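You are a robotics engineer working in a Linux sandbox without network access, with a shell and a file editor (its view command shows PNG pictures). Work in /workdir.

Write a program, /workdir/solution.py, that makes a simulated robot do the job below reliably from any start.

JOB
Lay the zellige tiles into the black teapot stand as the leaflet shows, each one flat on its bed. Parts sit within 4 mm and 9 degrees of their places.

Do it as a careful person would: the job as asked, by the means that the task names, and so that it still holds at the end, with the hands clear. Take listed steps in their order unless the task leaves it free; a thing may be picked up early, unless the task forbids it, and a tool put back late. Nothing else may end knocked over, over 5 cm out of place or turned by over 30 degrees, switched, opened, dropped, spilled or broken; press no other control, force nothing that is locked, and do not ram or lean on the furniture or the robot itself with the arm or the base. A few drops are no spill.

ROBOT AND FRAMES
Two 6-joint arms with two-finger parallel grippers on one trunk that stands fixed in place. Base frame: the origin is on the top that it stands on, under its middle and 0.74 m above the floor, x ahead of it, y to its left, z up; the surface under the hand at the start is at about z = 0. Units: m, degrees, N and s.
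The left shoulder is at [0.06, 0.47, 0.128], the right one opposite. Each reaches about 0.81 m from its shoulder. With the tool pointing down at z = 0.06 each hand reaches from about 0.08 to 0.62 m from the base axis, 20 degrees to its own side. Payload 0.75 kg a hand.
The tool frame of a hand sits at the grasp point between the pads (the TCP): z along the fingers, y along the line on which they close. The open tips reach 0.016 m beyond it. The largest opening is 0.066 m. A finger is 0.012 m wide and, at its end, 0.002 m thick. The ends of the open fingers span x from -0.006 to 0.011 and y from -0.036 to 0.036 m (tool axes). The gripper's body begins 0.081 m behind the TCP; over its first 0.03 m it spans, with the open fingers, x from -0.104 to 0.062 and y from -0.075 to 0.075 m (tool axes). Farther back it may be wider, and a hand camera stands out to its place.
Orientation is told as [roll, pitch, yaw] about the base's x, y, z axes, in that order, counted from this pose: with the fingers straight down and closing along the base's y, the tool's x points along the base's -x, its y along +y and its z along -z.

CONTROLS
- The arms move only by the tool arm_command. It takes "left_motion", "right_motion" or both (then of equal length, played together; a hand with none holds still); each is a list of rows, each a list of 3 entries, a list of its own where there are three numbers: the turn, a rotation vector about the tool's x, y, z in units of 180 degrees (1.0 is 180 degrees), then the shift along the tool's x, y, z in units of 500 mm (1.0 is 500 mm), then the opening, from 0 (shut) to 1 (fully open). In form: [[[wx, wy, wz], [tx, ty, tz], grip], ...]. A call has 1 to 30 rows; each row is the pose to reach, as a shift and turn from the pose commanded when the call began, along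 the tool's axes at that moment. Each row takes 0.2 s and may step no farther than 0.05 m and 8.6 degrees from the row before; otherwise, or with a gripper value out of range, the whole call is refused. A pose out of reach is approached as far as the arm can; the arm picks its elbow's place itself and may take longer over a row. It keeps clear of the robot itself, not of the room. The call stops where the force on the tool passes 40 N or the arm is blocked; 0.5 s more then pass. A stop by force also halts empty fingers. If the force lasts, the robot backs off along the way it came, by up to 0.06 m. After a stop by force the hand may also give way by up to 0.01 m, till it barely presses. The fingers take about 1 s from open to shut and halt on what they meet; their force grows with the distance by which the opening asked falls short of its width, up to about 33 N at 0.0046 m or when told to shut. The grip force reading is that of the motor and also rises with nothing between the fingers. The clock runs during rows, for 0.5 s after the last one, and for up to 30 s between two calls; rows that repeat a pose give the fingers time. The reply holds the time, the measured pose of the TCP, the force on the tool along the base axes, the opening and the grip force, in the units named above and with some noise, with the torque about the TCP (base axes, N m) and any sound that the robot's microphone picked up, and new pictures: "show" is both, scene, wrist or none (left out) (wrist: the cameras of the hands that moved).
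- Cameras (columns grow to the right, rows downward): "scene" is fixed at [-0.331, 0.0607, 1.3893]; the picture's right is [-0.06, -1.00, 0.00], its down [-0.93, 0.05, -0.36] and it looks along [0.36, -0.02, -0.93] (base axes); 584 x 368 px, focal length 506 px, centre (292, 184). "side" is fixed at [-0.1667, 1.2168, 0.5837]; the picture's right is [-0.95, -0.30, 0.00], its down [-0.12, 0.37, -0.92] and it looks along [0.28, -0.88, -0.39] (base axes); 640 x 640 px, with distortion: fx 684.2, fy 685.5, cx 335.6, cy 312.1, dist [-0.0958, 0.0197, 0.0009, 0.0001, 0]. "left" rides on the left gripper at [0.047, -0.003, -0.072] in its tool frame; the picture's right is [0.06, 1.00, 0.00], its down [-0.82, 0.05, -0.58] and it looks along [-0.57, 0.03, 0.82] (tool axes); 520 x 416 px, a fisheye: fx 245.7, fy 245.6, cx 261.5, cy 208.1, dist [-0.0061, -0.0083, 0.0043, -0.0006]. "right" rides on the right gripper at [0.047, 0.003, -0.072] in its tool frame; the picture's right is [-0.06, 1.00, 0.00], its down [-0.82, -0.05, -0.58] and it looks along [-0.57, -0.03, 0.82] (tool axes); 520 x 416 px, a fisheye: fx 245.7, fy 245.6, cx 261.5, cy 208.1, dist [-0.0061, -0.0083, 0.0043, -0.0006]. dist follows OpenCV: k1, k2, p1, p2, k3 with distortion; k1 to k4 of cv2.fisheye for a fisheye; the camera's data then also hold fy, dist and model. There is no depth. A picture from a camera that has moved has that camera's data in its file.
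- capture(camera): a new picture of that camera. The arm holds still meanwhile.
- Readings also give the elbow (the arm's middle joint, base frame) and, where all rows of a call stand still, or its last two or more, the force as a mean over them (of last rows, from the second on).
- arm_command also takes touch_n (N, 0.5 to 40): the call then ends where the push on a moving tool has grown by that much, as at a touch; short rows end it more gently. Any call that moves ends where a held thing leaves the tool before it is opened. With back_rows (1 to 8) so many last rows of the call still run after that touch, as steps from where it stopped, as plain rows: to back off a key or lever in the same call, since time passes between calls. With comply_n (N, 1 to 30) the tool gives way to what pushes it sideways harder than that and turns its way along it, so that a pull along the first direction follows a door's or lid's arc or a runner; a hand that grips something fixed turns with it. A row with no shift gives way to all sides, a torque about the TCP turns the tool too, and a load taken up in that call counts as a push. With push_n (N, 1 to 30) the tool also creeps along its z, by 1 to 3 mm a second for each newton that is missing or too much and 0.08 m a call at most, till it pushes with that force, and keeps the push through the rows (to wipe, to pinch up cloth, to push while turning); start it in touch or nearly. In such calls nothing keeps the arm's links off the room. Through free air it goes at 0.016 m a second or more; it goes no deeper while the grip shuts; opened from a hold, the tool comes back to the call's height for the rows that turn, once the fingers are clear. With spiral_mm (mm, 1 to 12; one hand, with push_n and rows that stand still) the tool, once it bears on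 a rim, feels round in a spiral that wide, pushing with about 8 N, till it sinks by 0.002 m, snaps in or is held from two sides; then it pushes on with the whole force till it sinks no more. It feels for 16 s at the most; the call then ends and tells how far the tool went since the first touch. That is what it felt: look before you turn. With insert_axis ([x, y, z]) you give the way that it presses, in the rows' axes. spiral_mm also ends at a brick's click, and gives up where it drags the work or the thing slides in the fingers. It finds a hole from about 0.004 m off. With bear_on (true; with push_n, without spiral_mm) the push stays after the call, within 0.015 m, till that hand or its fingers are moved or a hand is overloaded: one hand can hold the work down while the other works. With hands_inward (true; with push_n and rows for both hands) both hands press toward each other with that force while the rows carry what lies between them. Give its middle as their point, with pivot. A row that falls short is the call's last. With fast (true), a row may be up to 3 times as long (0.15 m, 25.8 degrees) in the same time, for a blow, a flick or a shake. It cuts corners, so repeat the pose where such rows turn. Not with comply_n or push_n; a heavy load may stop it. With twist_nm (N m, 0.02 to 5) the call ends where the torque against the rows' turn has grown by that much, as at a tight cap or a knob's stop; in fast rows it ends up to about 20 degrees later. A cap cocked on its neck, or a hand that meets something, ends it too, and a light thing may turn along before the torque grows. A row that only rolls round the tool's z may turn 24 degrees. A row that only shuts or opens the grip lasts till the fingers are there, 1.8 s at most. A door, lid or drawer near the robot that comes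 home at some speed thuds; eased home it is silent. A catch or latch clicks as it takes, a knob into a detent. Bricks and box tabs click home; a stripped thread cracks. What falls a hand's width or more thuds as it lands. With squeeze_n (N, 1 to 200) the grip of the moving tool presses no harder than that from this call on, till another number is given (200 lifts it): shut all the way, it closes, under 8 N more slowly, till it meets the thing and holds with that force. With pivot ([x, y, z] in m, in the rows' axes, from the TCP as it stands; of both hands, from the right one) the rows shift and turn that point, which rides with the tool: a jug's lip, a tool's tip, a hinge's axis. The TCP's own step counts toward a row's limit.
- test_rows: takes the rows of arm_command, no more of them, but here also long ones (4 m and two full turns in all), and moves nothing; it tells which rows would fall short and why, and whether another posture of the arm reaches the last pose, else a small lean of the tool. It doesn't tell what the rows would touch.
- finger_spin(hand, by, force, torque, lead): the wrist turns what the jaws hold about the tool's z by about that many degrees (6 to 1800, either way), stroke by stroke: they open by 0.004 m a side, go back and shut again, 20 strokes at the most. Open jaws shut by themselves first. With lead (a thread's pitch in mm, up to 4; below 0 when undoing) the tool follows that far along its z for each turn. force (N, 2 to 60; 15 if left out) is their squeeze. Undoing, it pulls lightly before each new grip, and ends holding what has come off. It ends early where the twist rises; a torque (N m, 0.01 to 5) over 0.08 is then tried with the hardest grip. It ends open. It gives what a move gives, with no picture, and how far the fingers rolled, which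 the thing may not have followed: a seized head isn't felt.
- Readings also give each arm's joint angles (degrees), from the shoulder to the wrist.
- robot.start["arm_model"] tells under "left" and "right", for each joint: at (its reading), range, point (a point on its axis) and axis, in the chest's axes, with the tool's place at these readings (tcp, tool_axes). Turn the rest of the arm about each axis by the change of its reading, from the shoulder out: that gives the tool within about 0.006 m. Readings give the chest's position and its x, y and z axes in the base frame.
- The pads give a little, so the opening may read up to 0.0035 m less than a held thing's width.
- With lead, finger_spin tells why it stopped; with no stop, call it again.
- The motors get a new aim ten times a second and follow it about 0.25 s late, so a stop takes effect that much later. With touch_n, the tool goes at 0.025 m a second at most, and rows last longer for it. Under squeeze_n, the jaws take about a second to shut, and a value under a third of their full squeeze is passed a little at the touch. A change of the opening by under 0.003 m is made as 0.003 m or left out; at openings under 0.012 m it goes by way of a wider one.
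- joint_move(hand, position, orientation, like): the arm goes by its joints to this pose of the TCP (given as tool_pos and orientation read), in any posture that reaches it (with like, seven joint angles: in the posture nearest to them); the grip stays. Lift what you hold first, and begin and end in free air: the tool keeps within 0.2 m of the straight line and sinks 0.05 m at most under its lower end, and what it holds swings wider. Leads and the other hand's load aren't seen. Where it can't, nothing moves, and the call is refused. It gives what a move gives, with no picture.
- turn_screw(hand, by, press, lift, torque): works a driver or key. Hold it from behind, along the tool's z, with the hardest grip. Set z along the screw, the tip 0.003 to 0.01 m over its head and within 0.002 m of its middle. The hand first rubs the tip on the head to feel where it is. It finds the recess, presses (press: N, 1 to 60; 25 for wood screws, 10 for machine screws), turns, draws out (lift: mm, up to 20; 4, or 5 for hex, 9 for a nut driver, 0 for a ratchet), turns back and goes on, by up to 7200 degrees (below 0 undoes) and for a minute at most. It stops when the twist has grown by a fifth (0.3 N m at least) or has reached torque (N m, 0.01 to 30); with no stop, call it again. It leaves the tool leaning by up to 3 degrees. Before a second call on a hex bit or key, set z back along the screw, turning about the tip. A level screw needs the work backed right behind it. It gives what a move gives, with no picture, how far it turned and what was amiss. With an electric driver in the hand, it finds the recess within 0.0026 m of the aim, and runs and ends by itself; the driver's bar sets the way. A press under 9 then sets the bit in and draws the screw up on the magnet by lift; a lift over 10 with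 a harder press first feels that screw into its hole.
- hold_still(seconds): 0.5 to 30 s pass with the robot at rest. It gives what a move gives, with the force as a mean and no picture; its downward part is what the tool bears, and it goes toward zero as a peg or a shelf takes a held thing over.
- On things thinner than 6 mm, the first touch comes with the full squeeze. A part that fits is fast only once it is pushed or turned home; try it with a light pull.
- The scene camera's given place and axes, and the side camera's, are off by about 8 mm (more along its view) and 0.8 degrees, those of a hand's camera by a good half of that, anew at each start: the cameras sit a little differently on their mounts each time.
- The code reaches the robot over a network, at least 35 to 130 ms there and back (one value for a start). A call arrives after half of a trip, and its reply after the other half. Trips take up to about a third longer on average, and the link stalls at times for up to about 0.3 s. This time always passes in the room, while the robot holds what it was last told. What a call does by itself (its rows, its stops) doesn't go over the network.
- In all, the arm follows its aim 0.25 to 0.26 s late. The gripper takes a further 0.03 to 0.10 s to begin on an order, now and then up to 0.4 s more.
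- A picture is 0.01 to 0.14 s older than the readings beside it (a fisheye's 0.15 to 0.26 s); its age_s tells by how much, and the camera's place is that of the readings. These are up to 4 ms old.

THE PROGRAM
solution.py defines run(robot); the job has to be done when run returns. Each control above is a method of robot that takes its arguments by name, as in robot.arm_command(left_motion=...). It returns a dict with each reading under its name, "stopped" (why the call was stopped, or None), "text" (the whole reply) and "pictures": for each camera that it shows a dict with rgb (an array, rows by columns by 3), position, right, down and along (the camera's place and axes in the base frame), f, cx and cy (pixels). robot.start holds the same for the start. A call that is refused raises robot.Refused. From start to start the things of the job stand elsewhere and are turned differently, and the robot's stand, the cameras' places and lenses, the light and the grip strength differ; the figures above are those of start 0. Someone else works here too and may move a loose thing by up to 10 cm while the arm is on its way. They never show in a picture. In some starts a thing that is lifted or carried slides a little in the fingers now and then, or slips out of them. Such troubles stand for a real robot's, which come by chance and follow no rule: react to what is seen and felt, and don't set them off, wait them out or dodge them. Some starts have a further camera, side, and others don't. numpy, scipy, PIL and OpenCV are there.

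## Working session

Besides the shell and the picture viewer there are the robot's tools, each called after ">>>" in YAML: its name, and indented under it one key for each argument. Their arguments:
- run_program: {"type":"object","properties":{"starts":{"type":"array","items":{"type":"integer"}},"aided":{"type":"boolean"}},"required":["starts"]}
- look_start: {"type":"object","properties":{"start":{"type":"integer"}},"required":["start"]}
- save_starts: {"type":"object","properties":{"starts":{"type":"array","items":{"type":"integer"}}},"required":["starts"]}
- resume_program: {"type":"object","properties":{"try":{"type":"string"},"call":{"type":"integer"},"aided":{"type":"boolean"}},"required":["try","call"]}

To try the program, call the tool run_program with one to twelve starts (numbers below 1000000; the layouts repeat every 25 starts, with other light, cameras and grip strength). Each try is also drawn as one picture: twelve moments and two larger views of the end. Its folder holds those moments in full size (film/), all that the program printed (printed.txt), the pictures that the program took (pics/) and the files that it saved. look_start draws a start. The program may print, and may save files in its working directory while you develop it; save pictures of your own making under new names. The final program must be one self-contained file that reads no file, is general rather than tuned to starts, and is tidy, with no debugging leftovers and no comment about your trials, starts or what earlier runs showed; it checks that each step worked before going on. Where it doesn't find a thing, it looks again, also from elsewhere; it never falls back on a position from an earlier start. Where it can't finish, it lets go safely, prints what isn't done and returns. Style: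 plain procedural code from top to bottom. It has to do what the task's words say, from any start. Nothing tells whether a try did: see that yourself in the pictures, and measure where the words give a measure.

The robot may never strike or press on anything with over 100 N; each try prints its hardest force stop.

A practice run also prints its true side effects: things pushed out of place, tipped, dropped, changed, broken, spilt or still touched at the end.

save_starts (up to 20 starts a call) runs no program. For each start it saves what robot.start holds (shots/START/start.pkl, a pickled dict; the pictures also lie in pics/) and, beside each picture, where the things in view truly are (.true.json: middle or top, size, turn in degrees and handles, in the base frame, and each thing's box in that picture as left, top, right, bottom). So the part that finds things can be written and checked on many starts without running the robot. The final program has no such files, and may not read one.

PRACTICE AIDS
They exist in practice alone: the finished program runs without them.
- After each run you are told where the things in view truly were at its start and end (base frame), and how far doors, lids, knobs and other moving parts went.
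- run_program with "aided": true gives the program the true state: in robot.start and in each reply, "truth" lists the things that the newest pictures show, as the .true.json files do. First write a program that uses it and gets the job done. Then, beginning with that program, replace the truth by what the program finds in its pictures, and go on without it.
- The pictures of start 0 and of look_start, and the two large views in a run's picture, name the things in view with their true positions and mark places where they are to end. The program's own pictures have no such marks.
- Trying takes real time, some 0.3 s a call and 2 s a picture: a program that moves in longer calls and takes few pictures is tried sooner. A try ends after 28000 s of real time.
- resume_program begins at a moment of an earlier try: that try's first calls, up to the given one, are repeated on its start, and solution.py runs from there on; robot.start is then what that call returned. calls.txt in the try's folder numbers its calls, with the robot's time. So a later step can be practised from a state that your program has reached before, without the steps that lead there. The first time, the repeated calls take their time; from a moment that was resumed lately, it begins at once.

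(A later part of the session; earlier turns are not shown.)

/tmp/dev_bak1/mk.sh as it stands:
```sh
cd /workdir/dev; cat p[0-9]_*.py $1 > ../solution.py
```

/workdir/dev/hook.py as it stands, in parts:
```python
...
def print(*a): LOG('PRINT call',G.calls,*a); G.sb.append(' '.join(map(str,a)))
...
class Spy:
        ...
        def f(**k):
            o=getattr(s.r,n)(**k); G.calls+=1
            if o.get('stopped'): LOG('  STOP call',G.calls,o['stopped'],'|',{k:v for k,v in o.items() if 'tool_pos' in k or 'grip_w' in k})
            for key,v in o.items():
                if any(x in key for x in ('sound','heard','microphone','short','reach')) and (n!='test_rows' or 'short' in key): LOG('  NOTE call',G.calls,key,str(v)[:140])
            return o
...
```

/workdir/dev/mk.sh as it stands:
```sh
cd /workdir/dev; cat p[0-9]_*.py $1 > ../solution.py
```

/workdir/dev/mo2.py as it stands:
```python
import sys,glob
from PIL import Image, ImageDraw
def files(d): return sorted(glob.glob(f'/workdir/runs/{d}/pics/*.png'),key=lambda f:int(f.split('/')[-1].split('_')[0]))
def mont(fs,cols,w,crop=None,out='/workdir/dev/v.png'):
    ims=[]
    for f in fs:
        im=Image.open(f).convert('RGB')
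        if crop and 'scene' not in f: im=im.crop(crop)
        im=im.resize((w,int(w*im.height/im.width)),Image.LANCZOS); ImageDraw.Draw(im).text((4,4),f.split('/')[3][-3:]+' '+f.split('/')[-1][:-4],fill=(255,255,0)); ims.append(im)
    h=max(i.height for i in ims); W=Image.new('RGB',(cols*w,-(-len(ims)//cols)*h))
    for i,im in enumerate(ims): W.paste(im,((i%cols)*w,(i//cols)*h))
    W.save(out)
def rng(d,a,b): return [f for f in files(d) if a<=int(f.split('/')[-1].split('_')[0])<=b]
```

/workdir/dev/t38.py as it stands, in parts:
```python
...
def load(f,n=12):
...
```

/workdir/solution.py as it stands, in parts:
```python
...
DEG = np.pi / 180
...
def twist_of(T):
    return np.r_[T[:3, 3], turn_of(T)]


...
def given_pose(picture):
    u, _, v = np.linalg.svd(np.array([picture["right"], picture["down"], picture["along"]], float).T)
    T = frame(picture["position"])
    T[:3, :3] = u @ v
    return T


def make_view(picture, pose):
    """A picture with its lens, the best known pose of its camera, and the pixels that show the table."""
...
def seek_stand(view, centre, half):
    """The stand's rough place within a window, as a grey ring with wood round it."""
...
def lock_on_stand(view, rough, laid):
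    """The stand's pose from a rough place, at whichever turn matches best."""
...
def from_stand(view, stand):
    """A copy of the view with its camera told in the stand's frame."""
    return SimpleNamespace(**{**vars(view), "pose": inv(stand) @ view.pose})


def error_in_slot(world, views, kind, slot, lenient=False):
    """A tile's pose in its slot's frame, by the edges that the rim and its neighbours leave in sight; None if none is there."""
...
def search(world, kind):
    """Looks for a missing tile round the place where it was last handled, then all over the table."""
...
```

View /workdir/dev/v.png

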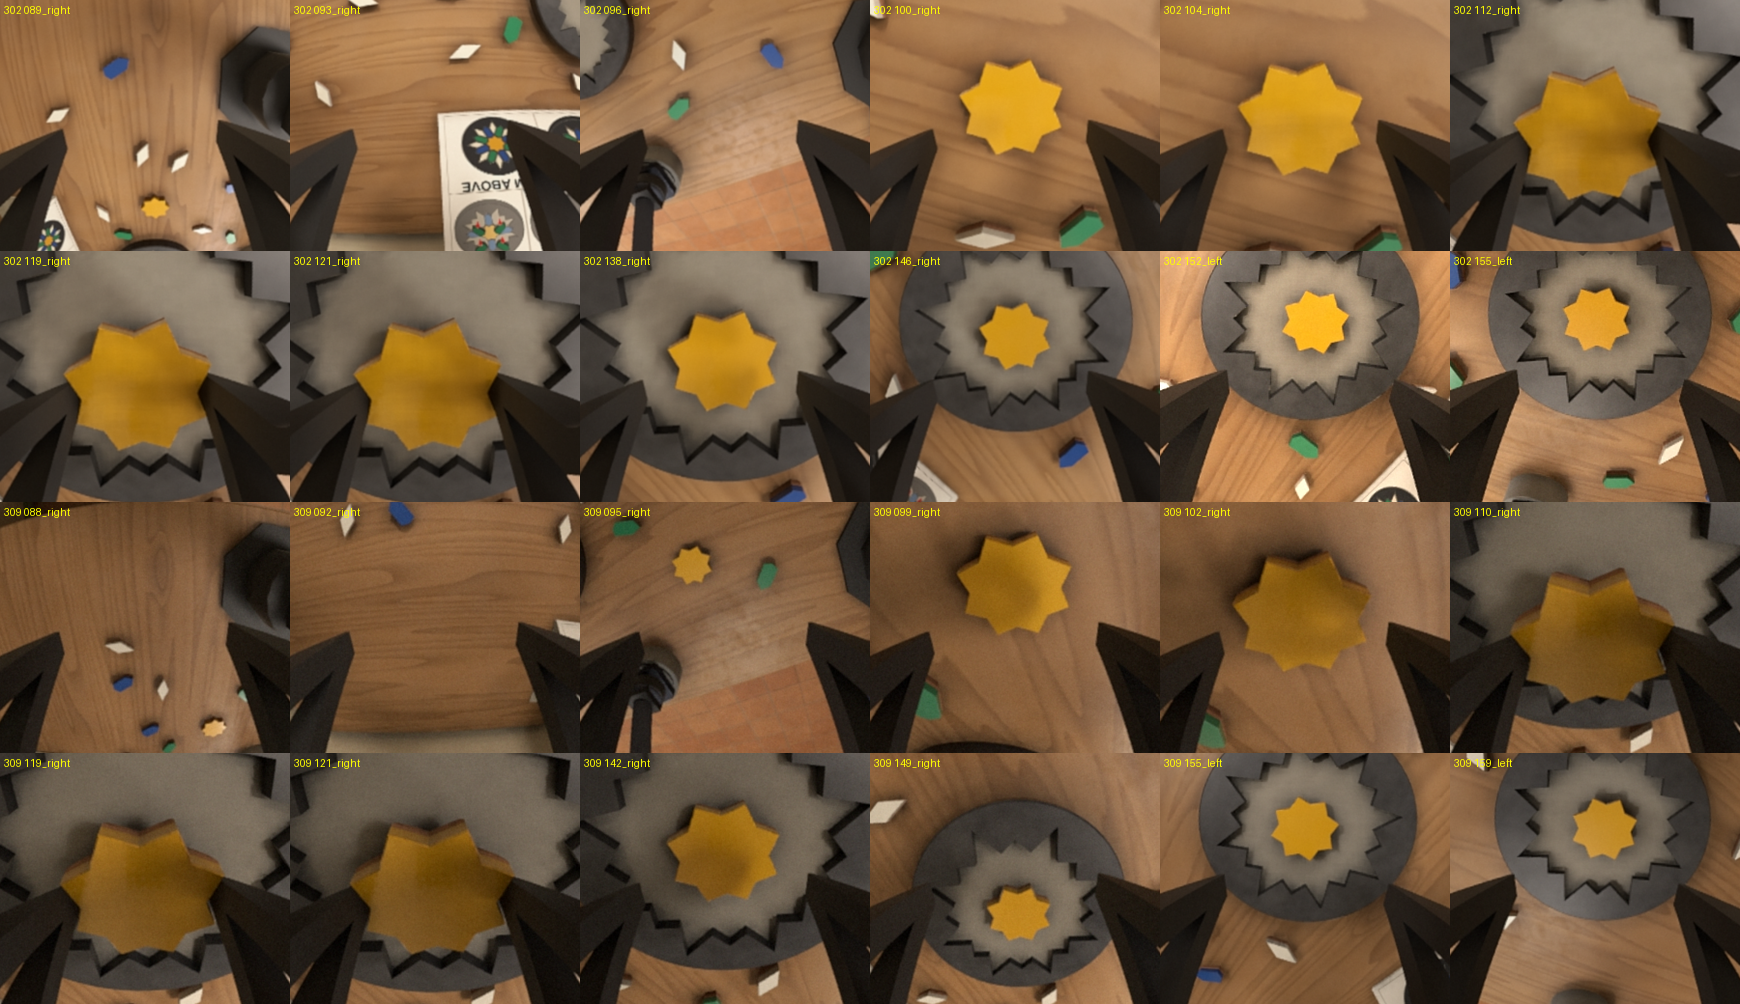

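```bash
cd /workdir/dev; tail -n +$(grep -n "dev: nudge log" hook3.py | cut -d: -f1) hook3.py > /tmp/nudpart.py; cat hook.py > hook3.py; echo >> hook3.py; cat /tmp/nudpart.py >> hook3.py; sh mk.sh hook3.py; python - <<'E'
from mo2 import *
fs=rng('038_start323',270,640); print(len(fs),[f.split('/')[-1][:-4] for f in fs])
E
grep -n "" ../runs/038_start323/calls.txt | sed -n '300p;350p;400p;450p;500p;550p;600p;700p;800p;900p;1000p;1100p;1200p;1300p'
```

```text
54 ['274_left', '281_left', '284_left', '292_left', '299_left', '303_left', '312_left', '315_left', '319_left', '330_left', '333_left', '337_left', '352_left', '363_left', '378_left', '394_left', '413_left', '427_right', '430_right', '433_right', '439_left', '442_left', '445_left', '448_left', '451_left', '454_left', '487_right', '490_right', '493_right', '496_right', '499_right', '503_right', '528_right', '531_right', '534_right', '539_left', '542_left', '549_left', '555_left', '556_left', '568_left', '575_left', '581_right', '584_right', '587_right', '590_right', '593_right', '596_right', '616_right', '619_right', '622_right', '625_right', '628_right', '637_right']
300:300 486.3 s arm_command
350:350 547.5 s arm_command
400:400 624.3 s arm_command
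450:450 708.6 s arm_command
500:500 801.2 s arm_command
550:550 879.1 s arm_command
600:600 953.9 s arm_command
700:700 1097.1 s arm_command
800:800 1247.2 s arm_command
900:900 1388.4 s arm_command
1000:1000 1523.8 s test_rows
1100:1100 1738.8 s test_rows
1200:1200 1983.7 s arm_command
1300:1300 2140.6 s joint_move
```

>>> run_program:
  starts: [302,309,323]
  aided: true

```text
start 302: the program ran to its end; ended at 911 s after 623 calls; force stops 0; side effects: none; picture: runs/039_start302/film.png
truly, at the start (base frame, m): teapot stand middle [0.285, 0.0, 0.013], turned -90.0 degrees; star tile middle [0.276, -0.221, 0.008], turned 91.0 degrees; petal tile middle [0.298, 0.162, 0.008], turned 24.0 degrees; diamond tile middle [0.168, -0.141, 0.008], turned -8.0 degrees; diamond tile middle [0.199, 0.322, 0.008], turned -31.0 degrees; petal tile middle [0.179, 0.145, 0.008], turned 50.0 degrees; diamond tile middle [0.432, -0.436, 0.008], turned -158.0 degrees; diamond tile middle [0.228, -0.33, 0.008], turned -127.0 degrees; diamond tile middle [0.338, 0.364, 0.008], turned 74.0 degrees; petal tile middle [0.092, -0.102, 0.008], turned -69.0 degrees; diamond tile middle [0.432, -0.007, 0.008], turned -132.0 degrees; petal tile middle [0.16, 0.241, 0.008], turned -154.0 degrees; diamond tile middle [0.388, -0.206, 0.008], turned -68.0 degrees; diamond tile middle [0.294, -0.348, 0.008], turned -113.0 degrees; petal tile middle [0.354, -0.135, 0.008], turned -16.0 degrees; petal tile middle [0.323, -0.505, 0.008], turned -150.0 degrees
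truly, at the end (base frame, m): teapot stand middle [0.285, 0.0, 0.013], turned -90.0 degrees; star tile middle [0.284, 0.0, 0.025], turned 91.0 degrees; petal tile middle [0.329, 0.019, 0.025], turned 23.0 degrees; diamond tile middle [0.344, 0.0, 0.025], turned 2.0 degrees; diamond tile middle [0.243, 0.043, 0.025], turned -45.0 degrees; petal tile middle [0.241, 0.019, 0.025], turned 158.0 degrees; diamond tile middle [0.243, -0.041, 0.025], turned -135.0 degrees; diamond tile middle [0.227, 0.001, 0.025], turned -179.0 degrees; diamond tile middle [0.285, 0.057, 0.025], turned 91.0 degrees; petal tile middle [0.266, -0.042, 0.025], turned -112.0 degrees; diamond tile middle [0.327, 0.043, 0.025], turned -135.0 degrees; petal tile middle [0.267, 0.043, 0.025], turned 112.0 degrees; diamond tile middle [0.327, -0.041, 0.025], turned -45.0 degrees; diamond tile middle [0.286, -0.058, 0.025], turned -90.0 degrees; petal tile middle [0.328, -0.016, 0.025], turned -21.0 degrees; petal tile middle [0.242, -0.018, 0.025], turned -158.0 degrees
laid 17 cpu 35 setbacks 1

start 309: the program ran to its end; ended at 996 s after 678 calls; force stops 0; side effects: none; picture: runs/039_start309/film.png
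truly, at the start (base frame, m): teapot stand middle [0.285, 0.1, 0.013], turned -90.0 degrees; star tile middle [0.144, -0.149, 0.008], turned 141.0 degrees; petal tile middle [0.377, 0.601, 0.008], turned -104.0 degrees; diamond tile middle [0.127, 0.161, 0.008], turned -41.0 degrees; diamond tile middle [0.308, 0.248, 0.008], turned -131.0 degrees; petal tile middle [0.387, 0.27, 0.008], turned -140.0 degrees; diamond tile middle [0.332, -0.364, 0.008], turned 164.0 degrees; diamond tile middle [0.464, 0.183, 0.008], turned -16.0 degrees; diamond tile middle [0.131, 0.303, 0.008], turned -56.0 degrees; petal tile middle [0.244, -0.087, 0.008], turned -118.0 degrees; diamond tile middle [0.565, 0.45, 0.008], turned -98.0 degrees; petal tile middle [0.416, 0.347, 0.008], turned -167.0 degrees; diamond tile middle [0.35, -0.045, 0.008], turned -9.0 degrees; diamond tile middle [0.26, -0.269, 0.008], turned 86.0 degrees; petal tile middle [0.087, -0.243, 0.008], turned 138.0 degrees; petal tile middle [0.333, -0.287, 0.008], turned -147.0 degrees
truly, at the end (base frame, m): teapot stand middle [0.285, 0.1, 0.013], turned -90.0 degrees; star tile middle [0.285, 0.1, 0.025], turned 89.0 degrees; petal tile middle [0.241, 0.083, 0.025], turned -158.0 degrees; diamond tile middle [0.327, 0.06, 0.025], turned -43.0 degrees; diamond tile middle [0.244, 0.142, 0.025], turned 134.0 degrees; petal tile middle [0.24, 0.119, 0.025], turned 158.0 degrees; diamond tile middle [0.285, 0.04, 0.025], turned -88.0 degrees; diamond tile middle [0.327, 0.142, 0.025], turned 47.0 degrees; diamond tile middle [0.285, 0.159, 0.025], turned -88.0 degrees; petal tile middle [0.268, 0.058, 0.025], turned -112.0 degrees; diamond tile middle [0.343, 0.1, 0.025], turned 180.0 degrees; petal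 tile middle [0.267, 0.143, 0.025], turned 112.0 degrees; diamond tile middle [0.227, 0.101, 0.025], turned -1.0 degrees; diamond tile middle [0.241, 0.057, 0.025], turned 45.0 degrees; petal tile middle [0.304, 0.143, 0.025], turned 68.0 degrees; petal tile middle [0.329, 0.118, 0.025], turned 23.0 degrees
laid 17 cpu 37 setbacks 1

start 323: the program ran to its end; ended at 1133 s after 718 calls; force stops 0; side effects: none; picture: runs/039_start323/film.png
truly, at the start (base frame, m): teapot stand middle [0.253, -0.011, 0.013], turned 49.0 degrees; star tile middle [0.183, -0.328, 0.008], turned -174.0 degrees; petal tile middle [0.059, 0.308, 0.008], turned -93.0 degrees; diamond tile middle [0.409, 0.288, 0.008], turned 124.0 degrees; diamond tile middle [0.107, 0.234, 0.008], turned -100.0 degrees; petal tile middle [0.269, 0.204, 0.008], turned 4.0 degrees; diamond tile middle [0.362, -0.456, 0.008], turned -139.0 degrees; diamond tile middle [0.349, -0.33, 0.008], turned -33.0 degrees; diamond tile middle [0.322, 0.37, 0.008], turned 132.0 degrees; petal tile middle [0.217, -0.464, 0.008], turned -77.0 degrees; diamond tile middle [0.234, 0.443, 0.008], turned -166.0 degrees; petal tile middle [0.334, 0.454, 0.008], turned 81.0 degrees; diamond tile middle [0.302, -0.531, 0.008], turned -10.0 degrees; diamond tile middle [0.189, -0.233, 0.008], turned -172.0 degrees; petal tile middle [0.015, -0.214, 0.008], turned -110.0 degrees; petal tile middle [0.444, -0.367, 0.008], turned -43.0 degrees
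truly, at the end (base frame, m): teapot stand middle [0.253, -0.011, 0.013], turned 49.0 degrees; star tile middle [0.252, -0.011, 0.025], turned -133.0 degrees; petal tile middle [0.274, -0.053, 0.025], turned -63.0 degrees; diamond tile middle [0.291, 0.032, 0.025], turned 49.0 degrees; diamond tile middle [0.21, 0.027, 0.025], turned -41.0 degrees; petal tile middle [0.297, -0.026, 0.025], turned -18.0 degrees; diamond tile middle [0.257, -0.071, 0.025], turned -84.0 degrees; diamond tile middle [0.195, -0.015, 0.025], turned 4.0 degrees; diamond tile middle [0.214, -0.057, 0.025], turned 49.0 degrees; petal tile middle [0.207, 0.004, 0.025], turned 162.0 degrees; diamond tile middle [0.249, 0.048, 0.025], turned 94.0 degrees; petal tile middle [0.231, 0.033, 0.025], turned 117.0 degrees; diamond tile middle [0.312, -0.005, 0.025], turned 4.0 degrees; diamond tile middle [0.297, -0.05, 0.025], turned 140.0 degrees; petal tile middle [0.238, -0.056, 0.025], turned -108.0 degrees; petal tile middle [0.21, -0.032, 0.025], turned -152.0 degrees
laid 17 cpu 49 setbacks 1
```

```bash
cd /workdir/dev; sh mk.sh; python - <<'E'
from mo2 import *
fs=rng('038_start323',299,640)
keep=[f for f in fs if int(f.split('/')[-1][:3]) in (303,312,315,319,330,333,337,352,363,378,394,413,427,430,439,454,487,503,528,539,549,556,568,575,581,596,616,637)]
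mont(keep,7,270,(110,30,410,290))
E
```

```text
(no output)
```

View /workdir/dev/v.png

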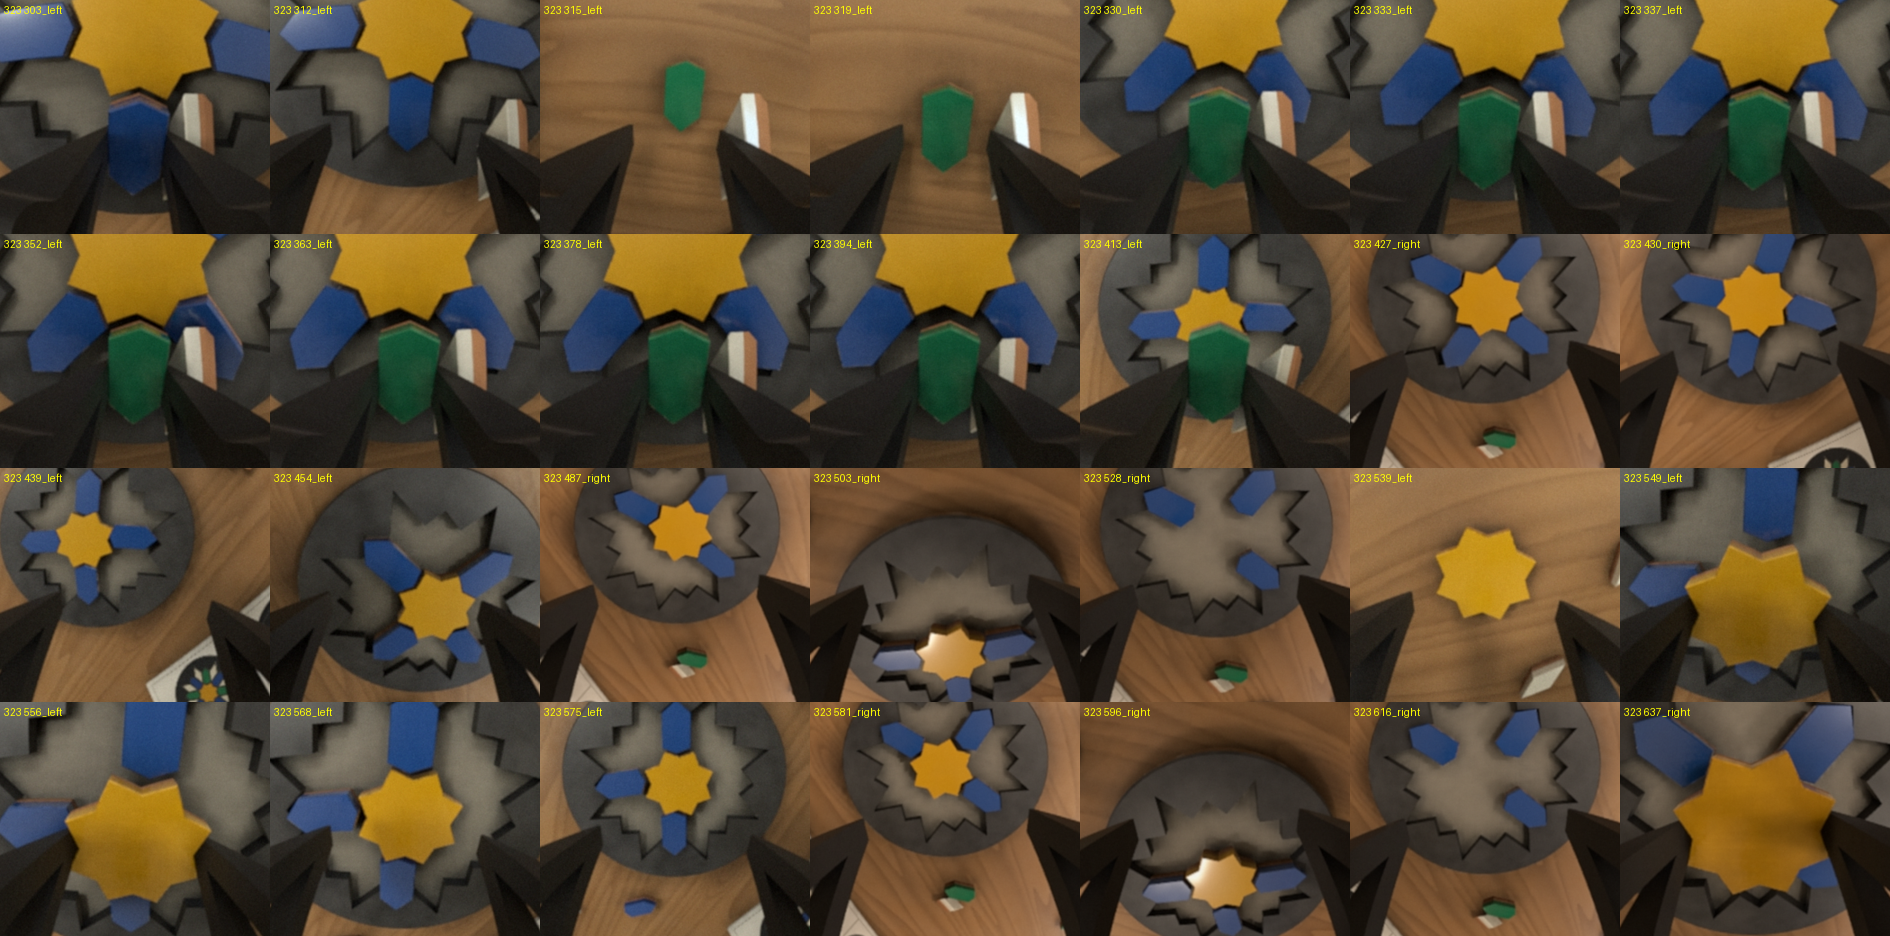

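```bash
cd /workdir/dev; python - <<'E'
from mo2 import *
fs=rng('038_start323',100,300); print([f.split('/')[-1][:-4] for f in fs])
fs=[f for f in fs if 'left' in f]
mont(fs[-24:],6,312)
E
```

```text
['100_right', '104_right', '110_left', '113_left', '117_left', '120_left', '126_left', '129_left', '133_left', '139_right', '142_right', '145_right', '154_right', '157_right', '158_right', '167_right', '172_left', '176_left', '188_left', '194_left', '197_left', '203_left', '209_right', '212_right', '218_right', '224_right', '227_right', '237_right', '241_right', '244_right', '251_right', '255_right', '258_right', '268_right', '274_left', '281_left', '284_left', '292_left', '299_left']
```

View /workdir/dev/v.png

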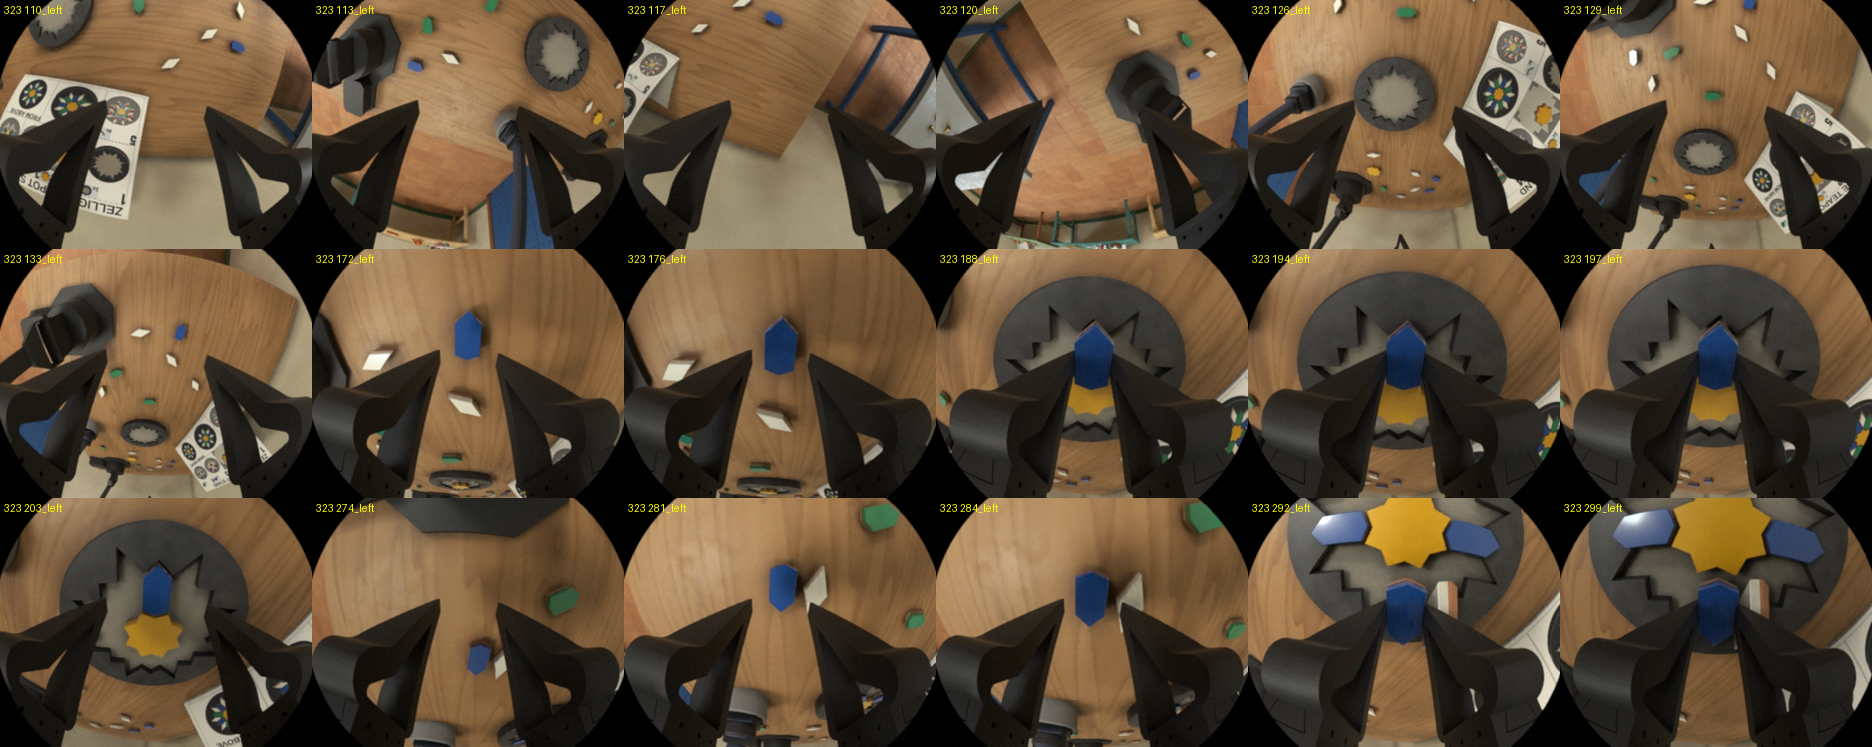

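```bash
cd /workdir/dev; python - <<'E'
from mo2 import *
fs=rng('038_start323',985,1460); print(len(fs),[f.split('/')[-1][:-4] for f in fs])
mont(fs[:63],9,212)
mont(fs[63:126],9,212,out='/workdir/dev/v2.png')
E
```

```text
101 ['986_left', '990_left', '993_left', '1000_left', '1003_left', '1012_right', '1015_right', '1021_right', '1026_right', '1032_right', '1037_right', '1040_right', '1043_right', '1050_right', '1053_right', '1055_right', '1063_right', '1068_left', '1075_left', '1078_left', '1081_left', '1084_left', '1088_left', '1091_left', '1094_left', '1099_left', '1104_left', '1107_left', '1110_left', '1115_left', '1121_left', '1127_left', '1132_left', '1137_left', '1145_left', '1150_left', '1160_left', '1166_left', '1171_left', '1176_left', '1184_left', '1189_left', '1198_left', '1204_left', '1209_left', '1214_left', '1222_left', '1227_left', '1230_left', '1235_left', '1240_left', '1246_left', '1254_left', '1259_left', '1264_left', '1267_left', '1270_left', '1275_left', '1283_left', '1286_left', '1289_left', '1292_left', '1295_left', '1298_left', '1322_left', '1325_left', '1328_left', '1335_left', '1340_left', '1342_left', '1350_left', '1355_right', '1358_right', '1361_right', '1367_left', '1374_left', '1381_left', '1384_left', '1387_left', '1390_left', '1393_left', '1396_left', '1401_left', '1404_left', '1407_left', '1412_right', '1415_right', '1418_right', '1421_right', '1424_right', '1427_right', '1430_right', '1435_left', '1439_left', '1442_left', '1445_left', '1448_left', '1451_left', '1454_left', '1457_left', '1460_left']
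```

View /workdir/dev/v.png

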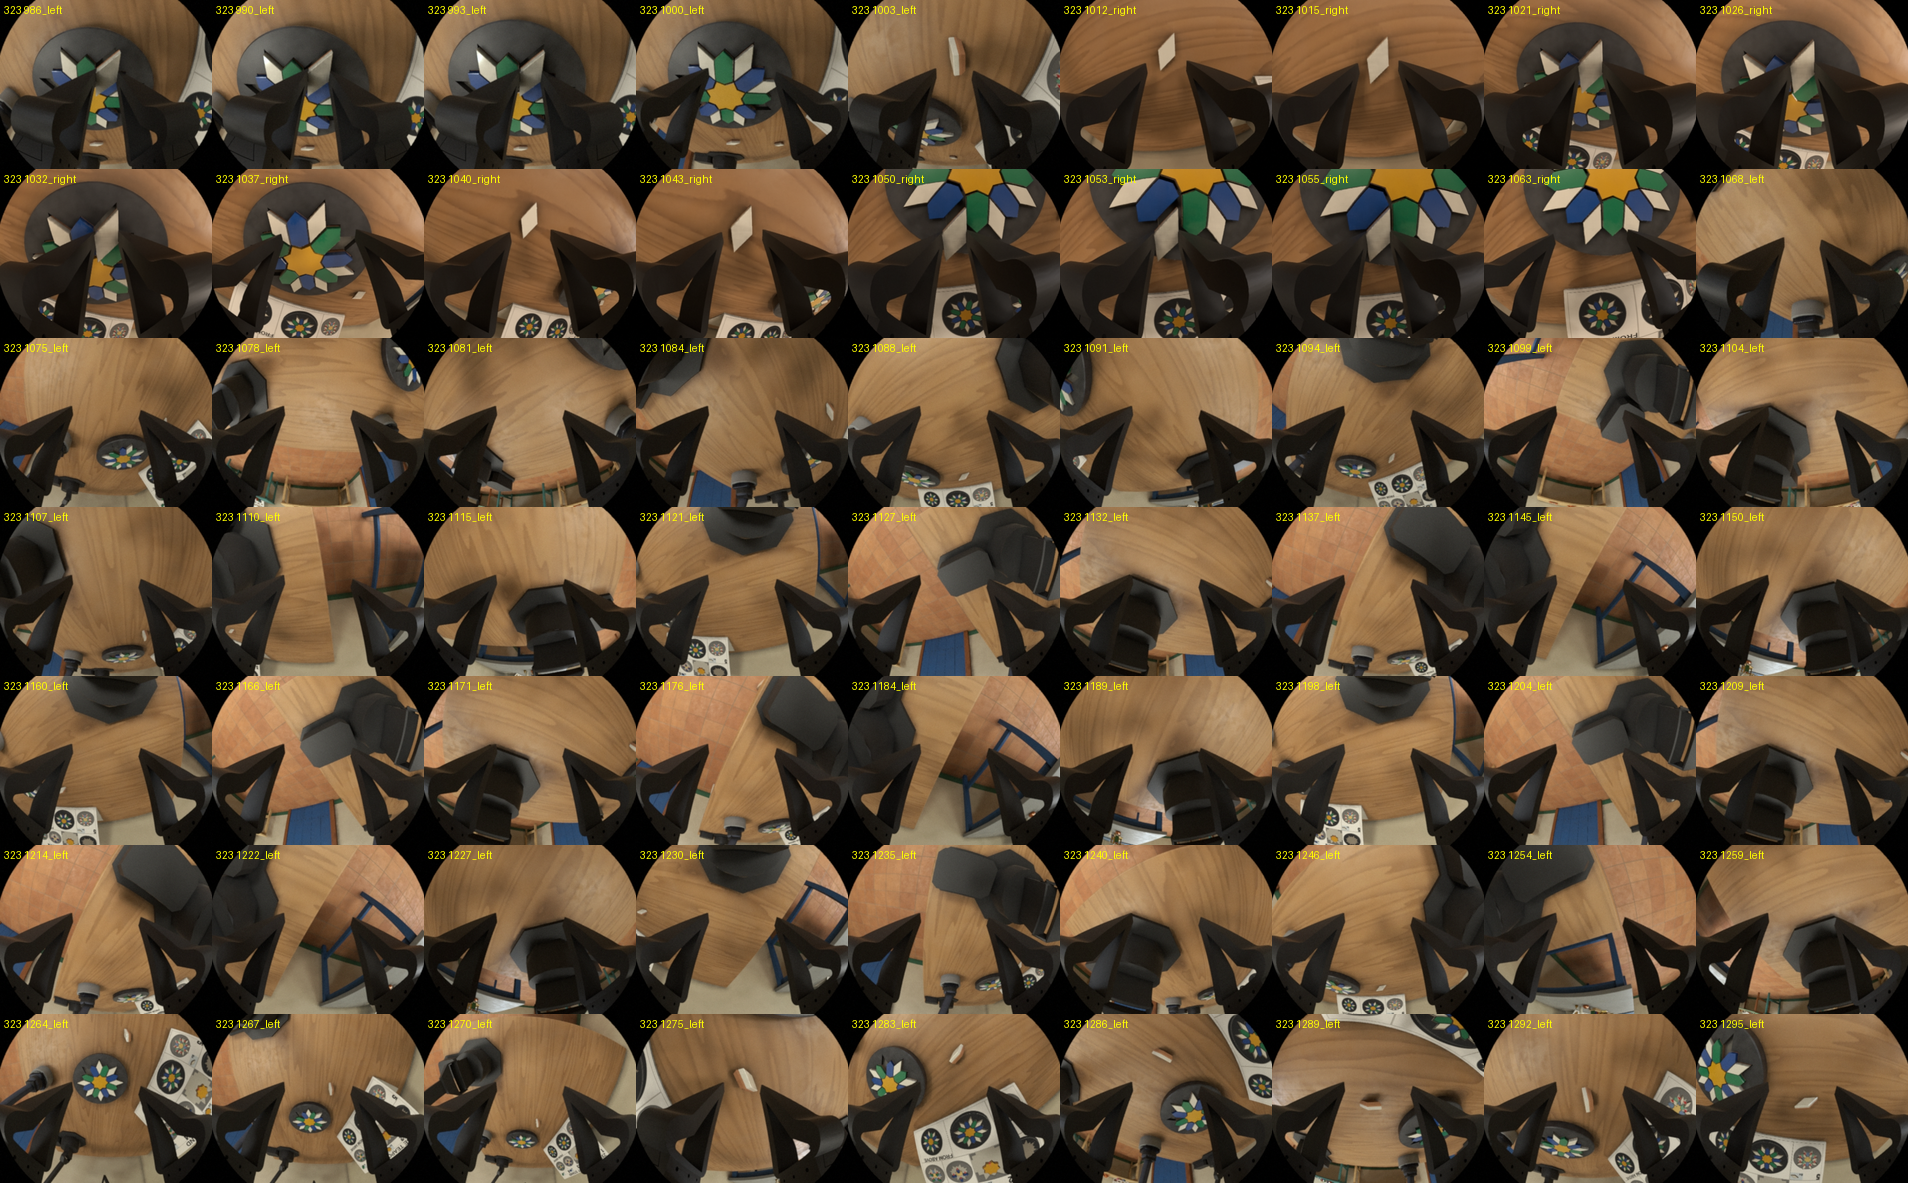

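View /workdir/dev/v2.png

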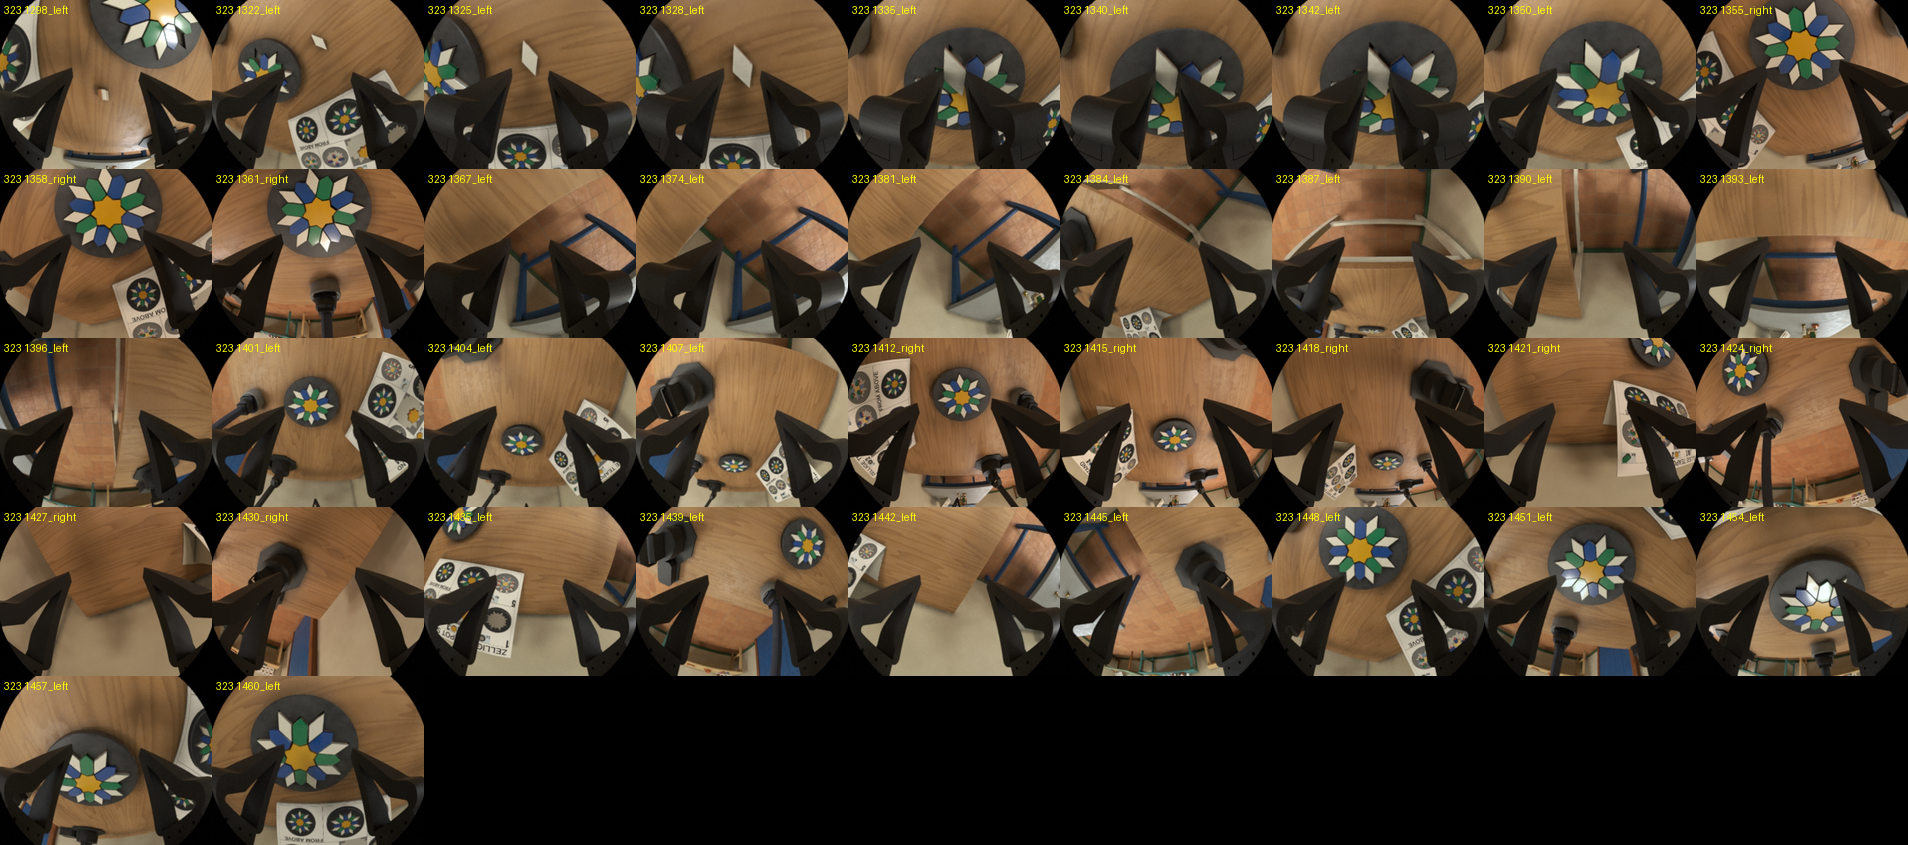

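```bash
cd /workdir/dev; cat > t39.py <<'E'
import sys,json,glob,re
sys.path.insert(0,'/workdir')
from solution import *
from PIL import Image
np.set_printoptions(precision=1,suppress=True,linewidth=200)
tw=lambda T: twist_of(T)*[1000,1000,1000,1/DEG,1/DEG,1/DEG]
def pic(d,n):
    f=glob.glob(f'../runs/{d}/pics/{n:03d}_*.png')[0]; p=json.load(open(f[:-3]+'json')); p['rgb']=np.array(Image.open(f).convert('RGB')); return p
for d,ns,c in (('038_start302',(112,119,121,138,146,152,155),(0.285,0)),('038_start309',(110,119,121,142,149,155,159),(0.285,0.1)),('038_start323',(556,568,575,581),(0.253,-0.011))):
    for n in ns:
        p=pic(d,n); v=make_view(p,given_pose(p))
        T=given_pose(p); s=''
        if n>125 and n!=556:
            fit=lock_on_stand(v,seek_stand(v,c,(0.05,0.05)),[])
            w=SimpleNamespace(laid={}); S=fit.pose
            e=error_in_slot(w,[from_stand(v,S)],'star',(0.0,0.0),True)
            s=f'stand {fit.share:.2f} star {None if e is None else tw(e)}'
        print(d,n,'cam',T[:3,3]*1000,s)
import collections
D=collections.defaultdict(list)
for f in sorted(glob.glob('../runs/03[2-9]*/log.txt')):
    L=open(f).read().split('\n'); last=[]
    for l in L:
        if l.startswith('    settle'): last.append(l)
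        if l.startswith(' SEATED 1') and last:
            kind=l.split()[3]; e=[float(x) for x in re.search(r'\[([^\]]*)\]',last[-1]).group(1).split()]
            v=[float(x) for x in re.search(r'\[([^\]]*)\]',l).group(1).split()]
            D[kind].append((np.hypot(*e[:2]),e[2],np.hypot(*v[:2]),int(last[-1].split()[4]),f.split('/')[2],l.split()[2]))
            last=[]
for k,R in D.items():
    A=np.array([r[:4] for r in R]); print(k,len(A),'arm err pct50/90/99/max',np.percentile(A[:,0],[50,90,99,100]),'seen',np.percentile(A[:,2],[50,90,99,100]),'corr',round(np.corrcoef(A[:,0],A[:,2])[0,1],2),'not seated',sum(r[5]=='False' for r in R))
    print('    ',[(round(r[0],1),round(r[2],1),r[3],r[4]) for r in sorted(R,key=lambda r:-r[2])[:5]])
E
python t39.py; sed -n '112,135p' ../runs/038_start302/calls.txt | tr '\n' ';'
```

```text
038_start302 112 cam [269.3 -39.7 136.1] 
038_start302 119 cam [270.1 -38.3 123. ] 
038_start302 121 cam [269.7 -39.6 122.3] 
038_start302 138 cam [270.6 -39.2 143. ] stand 0.69 star [ 1.4  3.  -0.9 -0.5 -0.  -0.7]
038_start302 146 cam [266.8 -37.2 216.8] stand 0.77 star [ 1.3  2.9 -0.5 -0.2  0.1 -0.6]
038_start302 152 cam [265.7  46.4 250.6] stand 0.75 star [ 1.2  3.1 -0.6  0.2  0.1 -0.6]
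038_start302 155 cam [333.2  24.7 238.1] stand 0.82 star [ 1.4  3.2 -0.5  0.1 -0.1 -0.8]
038_start309 110 cam [256.4  49.3 128.6] 
038_start309 119 cam [256.6  47.8 116.1] 
038_start309 121 cam [257.3  47.7 114.4] 
038_start309 142 cam [255.6  43.6 146. ] stand 0.66 star None
038_start309 149 cam [230.9 -10.9 216.3] stand 0.76 star [-1.3 -3.4 -0.4 -0.1  0.   0.5]
038_start309 155 cam [265.1 142.4 244. ] stand 0.77 star [-1.2 -2.7 -0.6  0.1  0.2  0.4]
038_start309 159 cam [330.7 127.  243.2] stand 0.79 star [-1.3 -2.5 -0.2  0.3 -0.1  0.5]
038_start323 556 cam [237.9  32.8 127. ] 
038_start323 568 cam [238.4  37.1 150.9] stand 0.62 star None
038_start323 575 cam [243.1  34.7 221.8] stand 0.73 star [ 3.9  0.7 -0.1  0.  -0.2 -0.6]
038_start323 581 cam [233.3 -46.6 243.6] stand 0.75 star [ 3.7  0.1  0.2  0.  -0.  -0.5]
star 42 arm err pct50/90/99/max [0.6 1.5 2.4 2.6] seen [0.7 1.9 2.8 3. ] corr 0.82 not seated 0
     [(np.float64(2.6), np.float64(3.0), 3, '036_start9'), (np.float64(1.4), np.float64(2.4), 3, '035_start189'), (np.float64(2.2), np.float64(2.2), 3, '039_start323'), (np.float64(2.0), np.float64(2.0), 3, '039_start309'), (np.float64(1.6), np.float64(1.9), 3, '035_start168')]
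blue 152 arm err pct50/90/99/max [0.7 1.3 1.5 1.6] seen [0.9 1.5 2.3 3.2] corr 0.53 not seated 0
     [(np.float64(0.8), np.float64(3.2), 2, '032_start131'), (np.float64(0.7), np.float64(2.3), 1, '032_start118'), (np.float64(1.3), np.float64(2.2), 1, '032_start133'), (np.float64(0.5), np.float64(2.2), 1, '036_start168'), (np.float64(0.9), np.float64(1.8), 2, '033_start150')]
green 152 arm err pct50/90/99/max [0.7 1.3 2.  2.4] seen [0.9 1.5 1.7 2. ] corr 0.54 not seated 0
     [(np.float64(1.1), np.float64(2.0), 1, '032_start128'), (np.float64(0.8), np.float64(1.7), 3, '035_start164'), (np.float64(0.9), np.float64(1.7), 2, '039_start309'), (np.float64(2.4), np.float64(1.7), 3, '039_start309'), (np.float64(0.9), np.float64(1.7), 1, '032_start128')]
white 304 arm err pct50/90/99/max [0.8 1.4 2.  2.7] seen [0.9 1.7 2.6 3.1] corr 0.44 not seated 0
     [(np.float64(2.0), np.float64(3.1), 3, '032_start118'), (np.float64(2.7), np.float64(2.8), 3, '039_start309'), (np.float64(2.4), np.float64(2.8), 3, '036_start216'), (np.float64(0.2), np.float64(2.6), 1, '036_start216'), (np.float64(0.7), np.float64(2.5), 1, '036_start168')]
112 184.6 s arm_command;113 185.8 s arm_command;114 187.0 s arm_command;115 188.4 s arm_command;116 189.4 s joint_move;117 189.6 s test_rows;118 190.6 s arm_command;119 191.4 s arm_command;120 191.7 s test_rows;121 195.7 s arm_command;122 195.8 s test_rows;123 200.0 s arm_command;124 200.8 s arm_command;125 201.2 s test_rows;126 204.4 s arm_command;127 205.2 s arm_command;128 205.8 s test_rows;129 207.6 s arm_command;130 208.4 s arm_command;131 208.7 s test_rows;132 211.8 s arm_command;133 212.6 s arm_command;134 212.9 s test_rows;135 216.7 s arm_command;
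```

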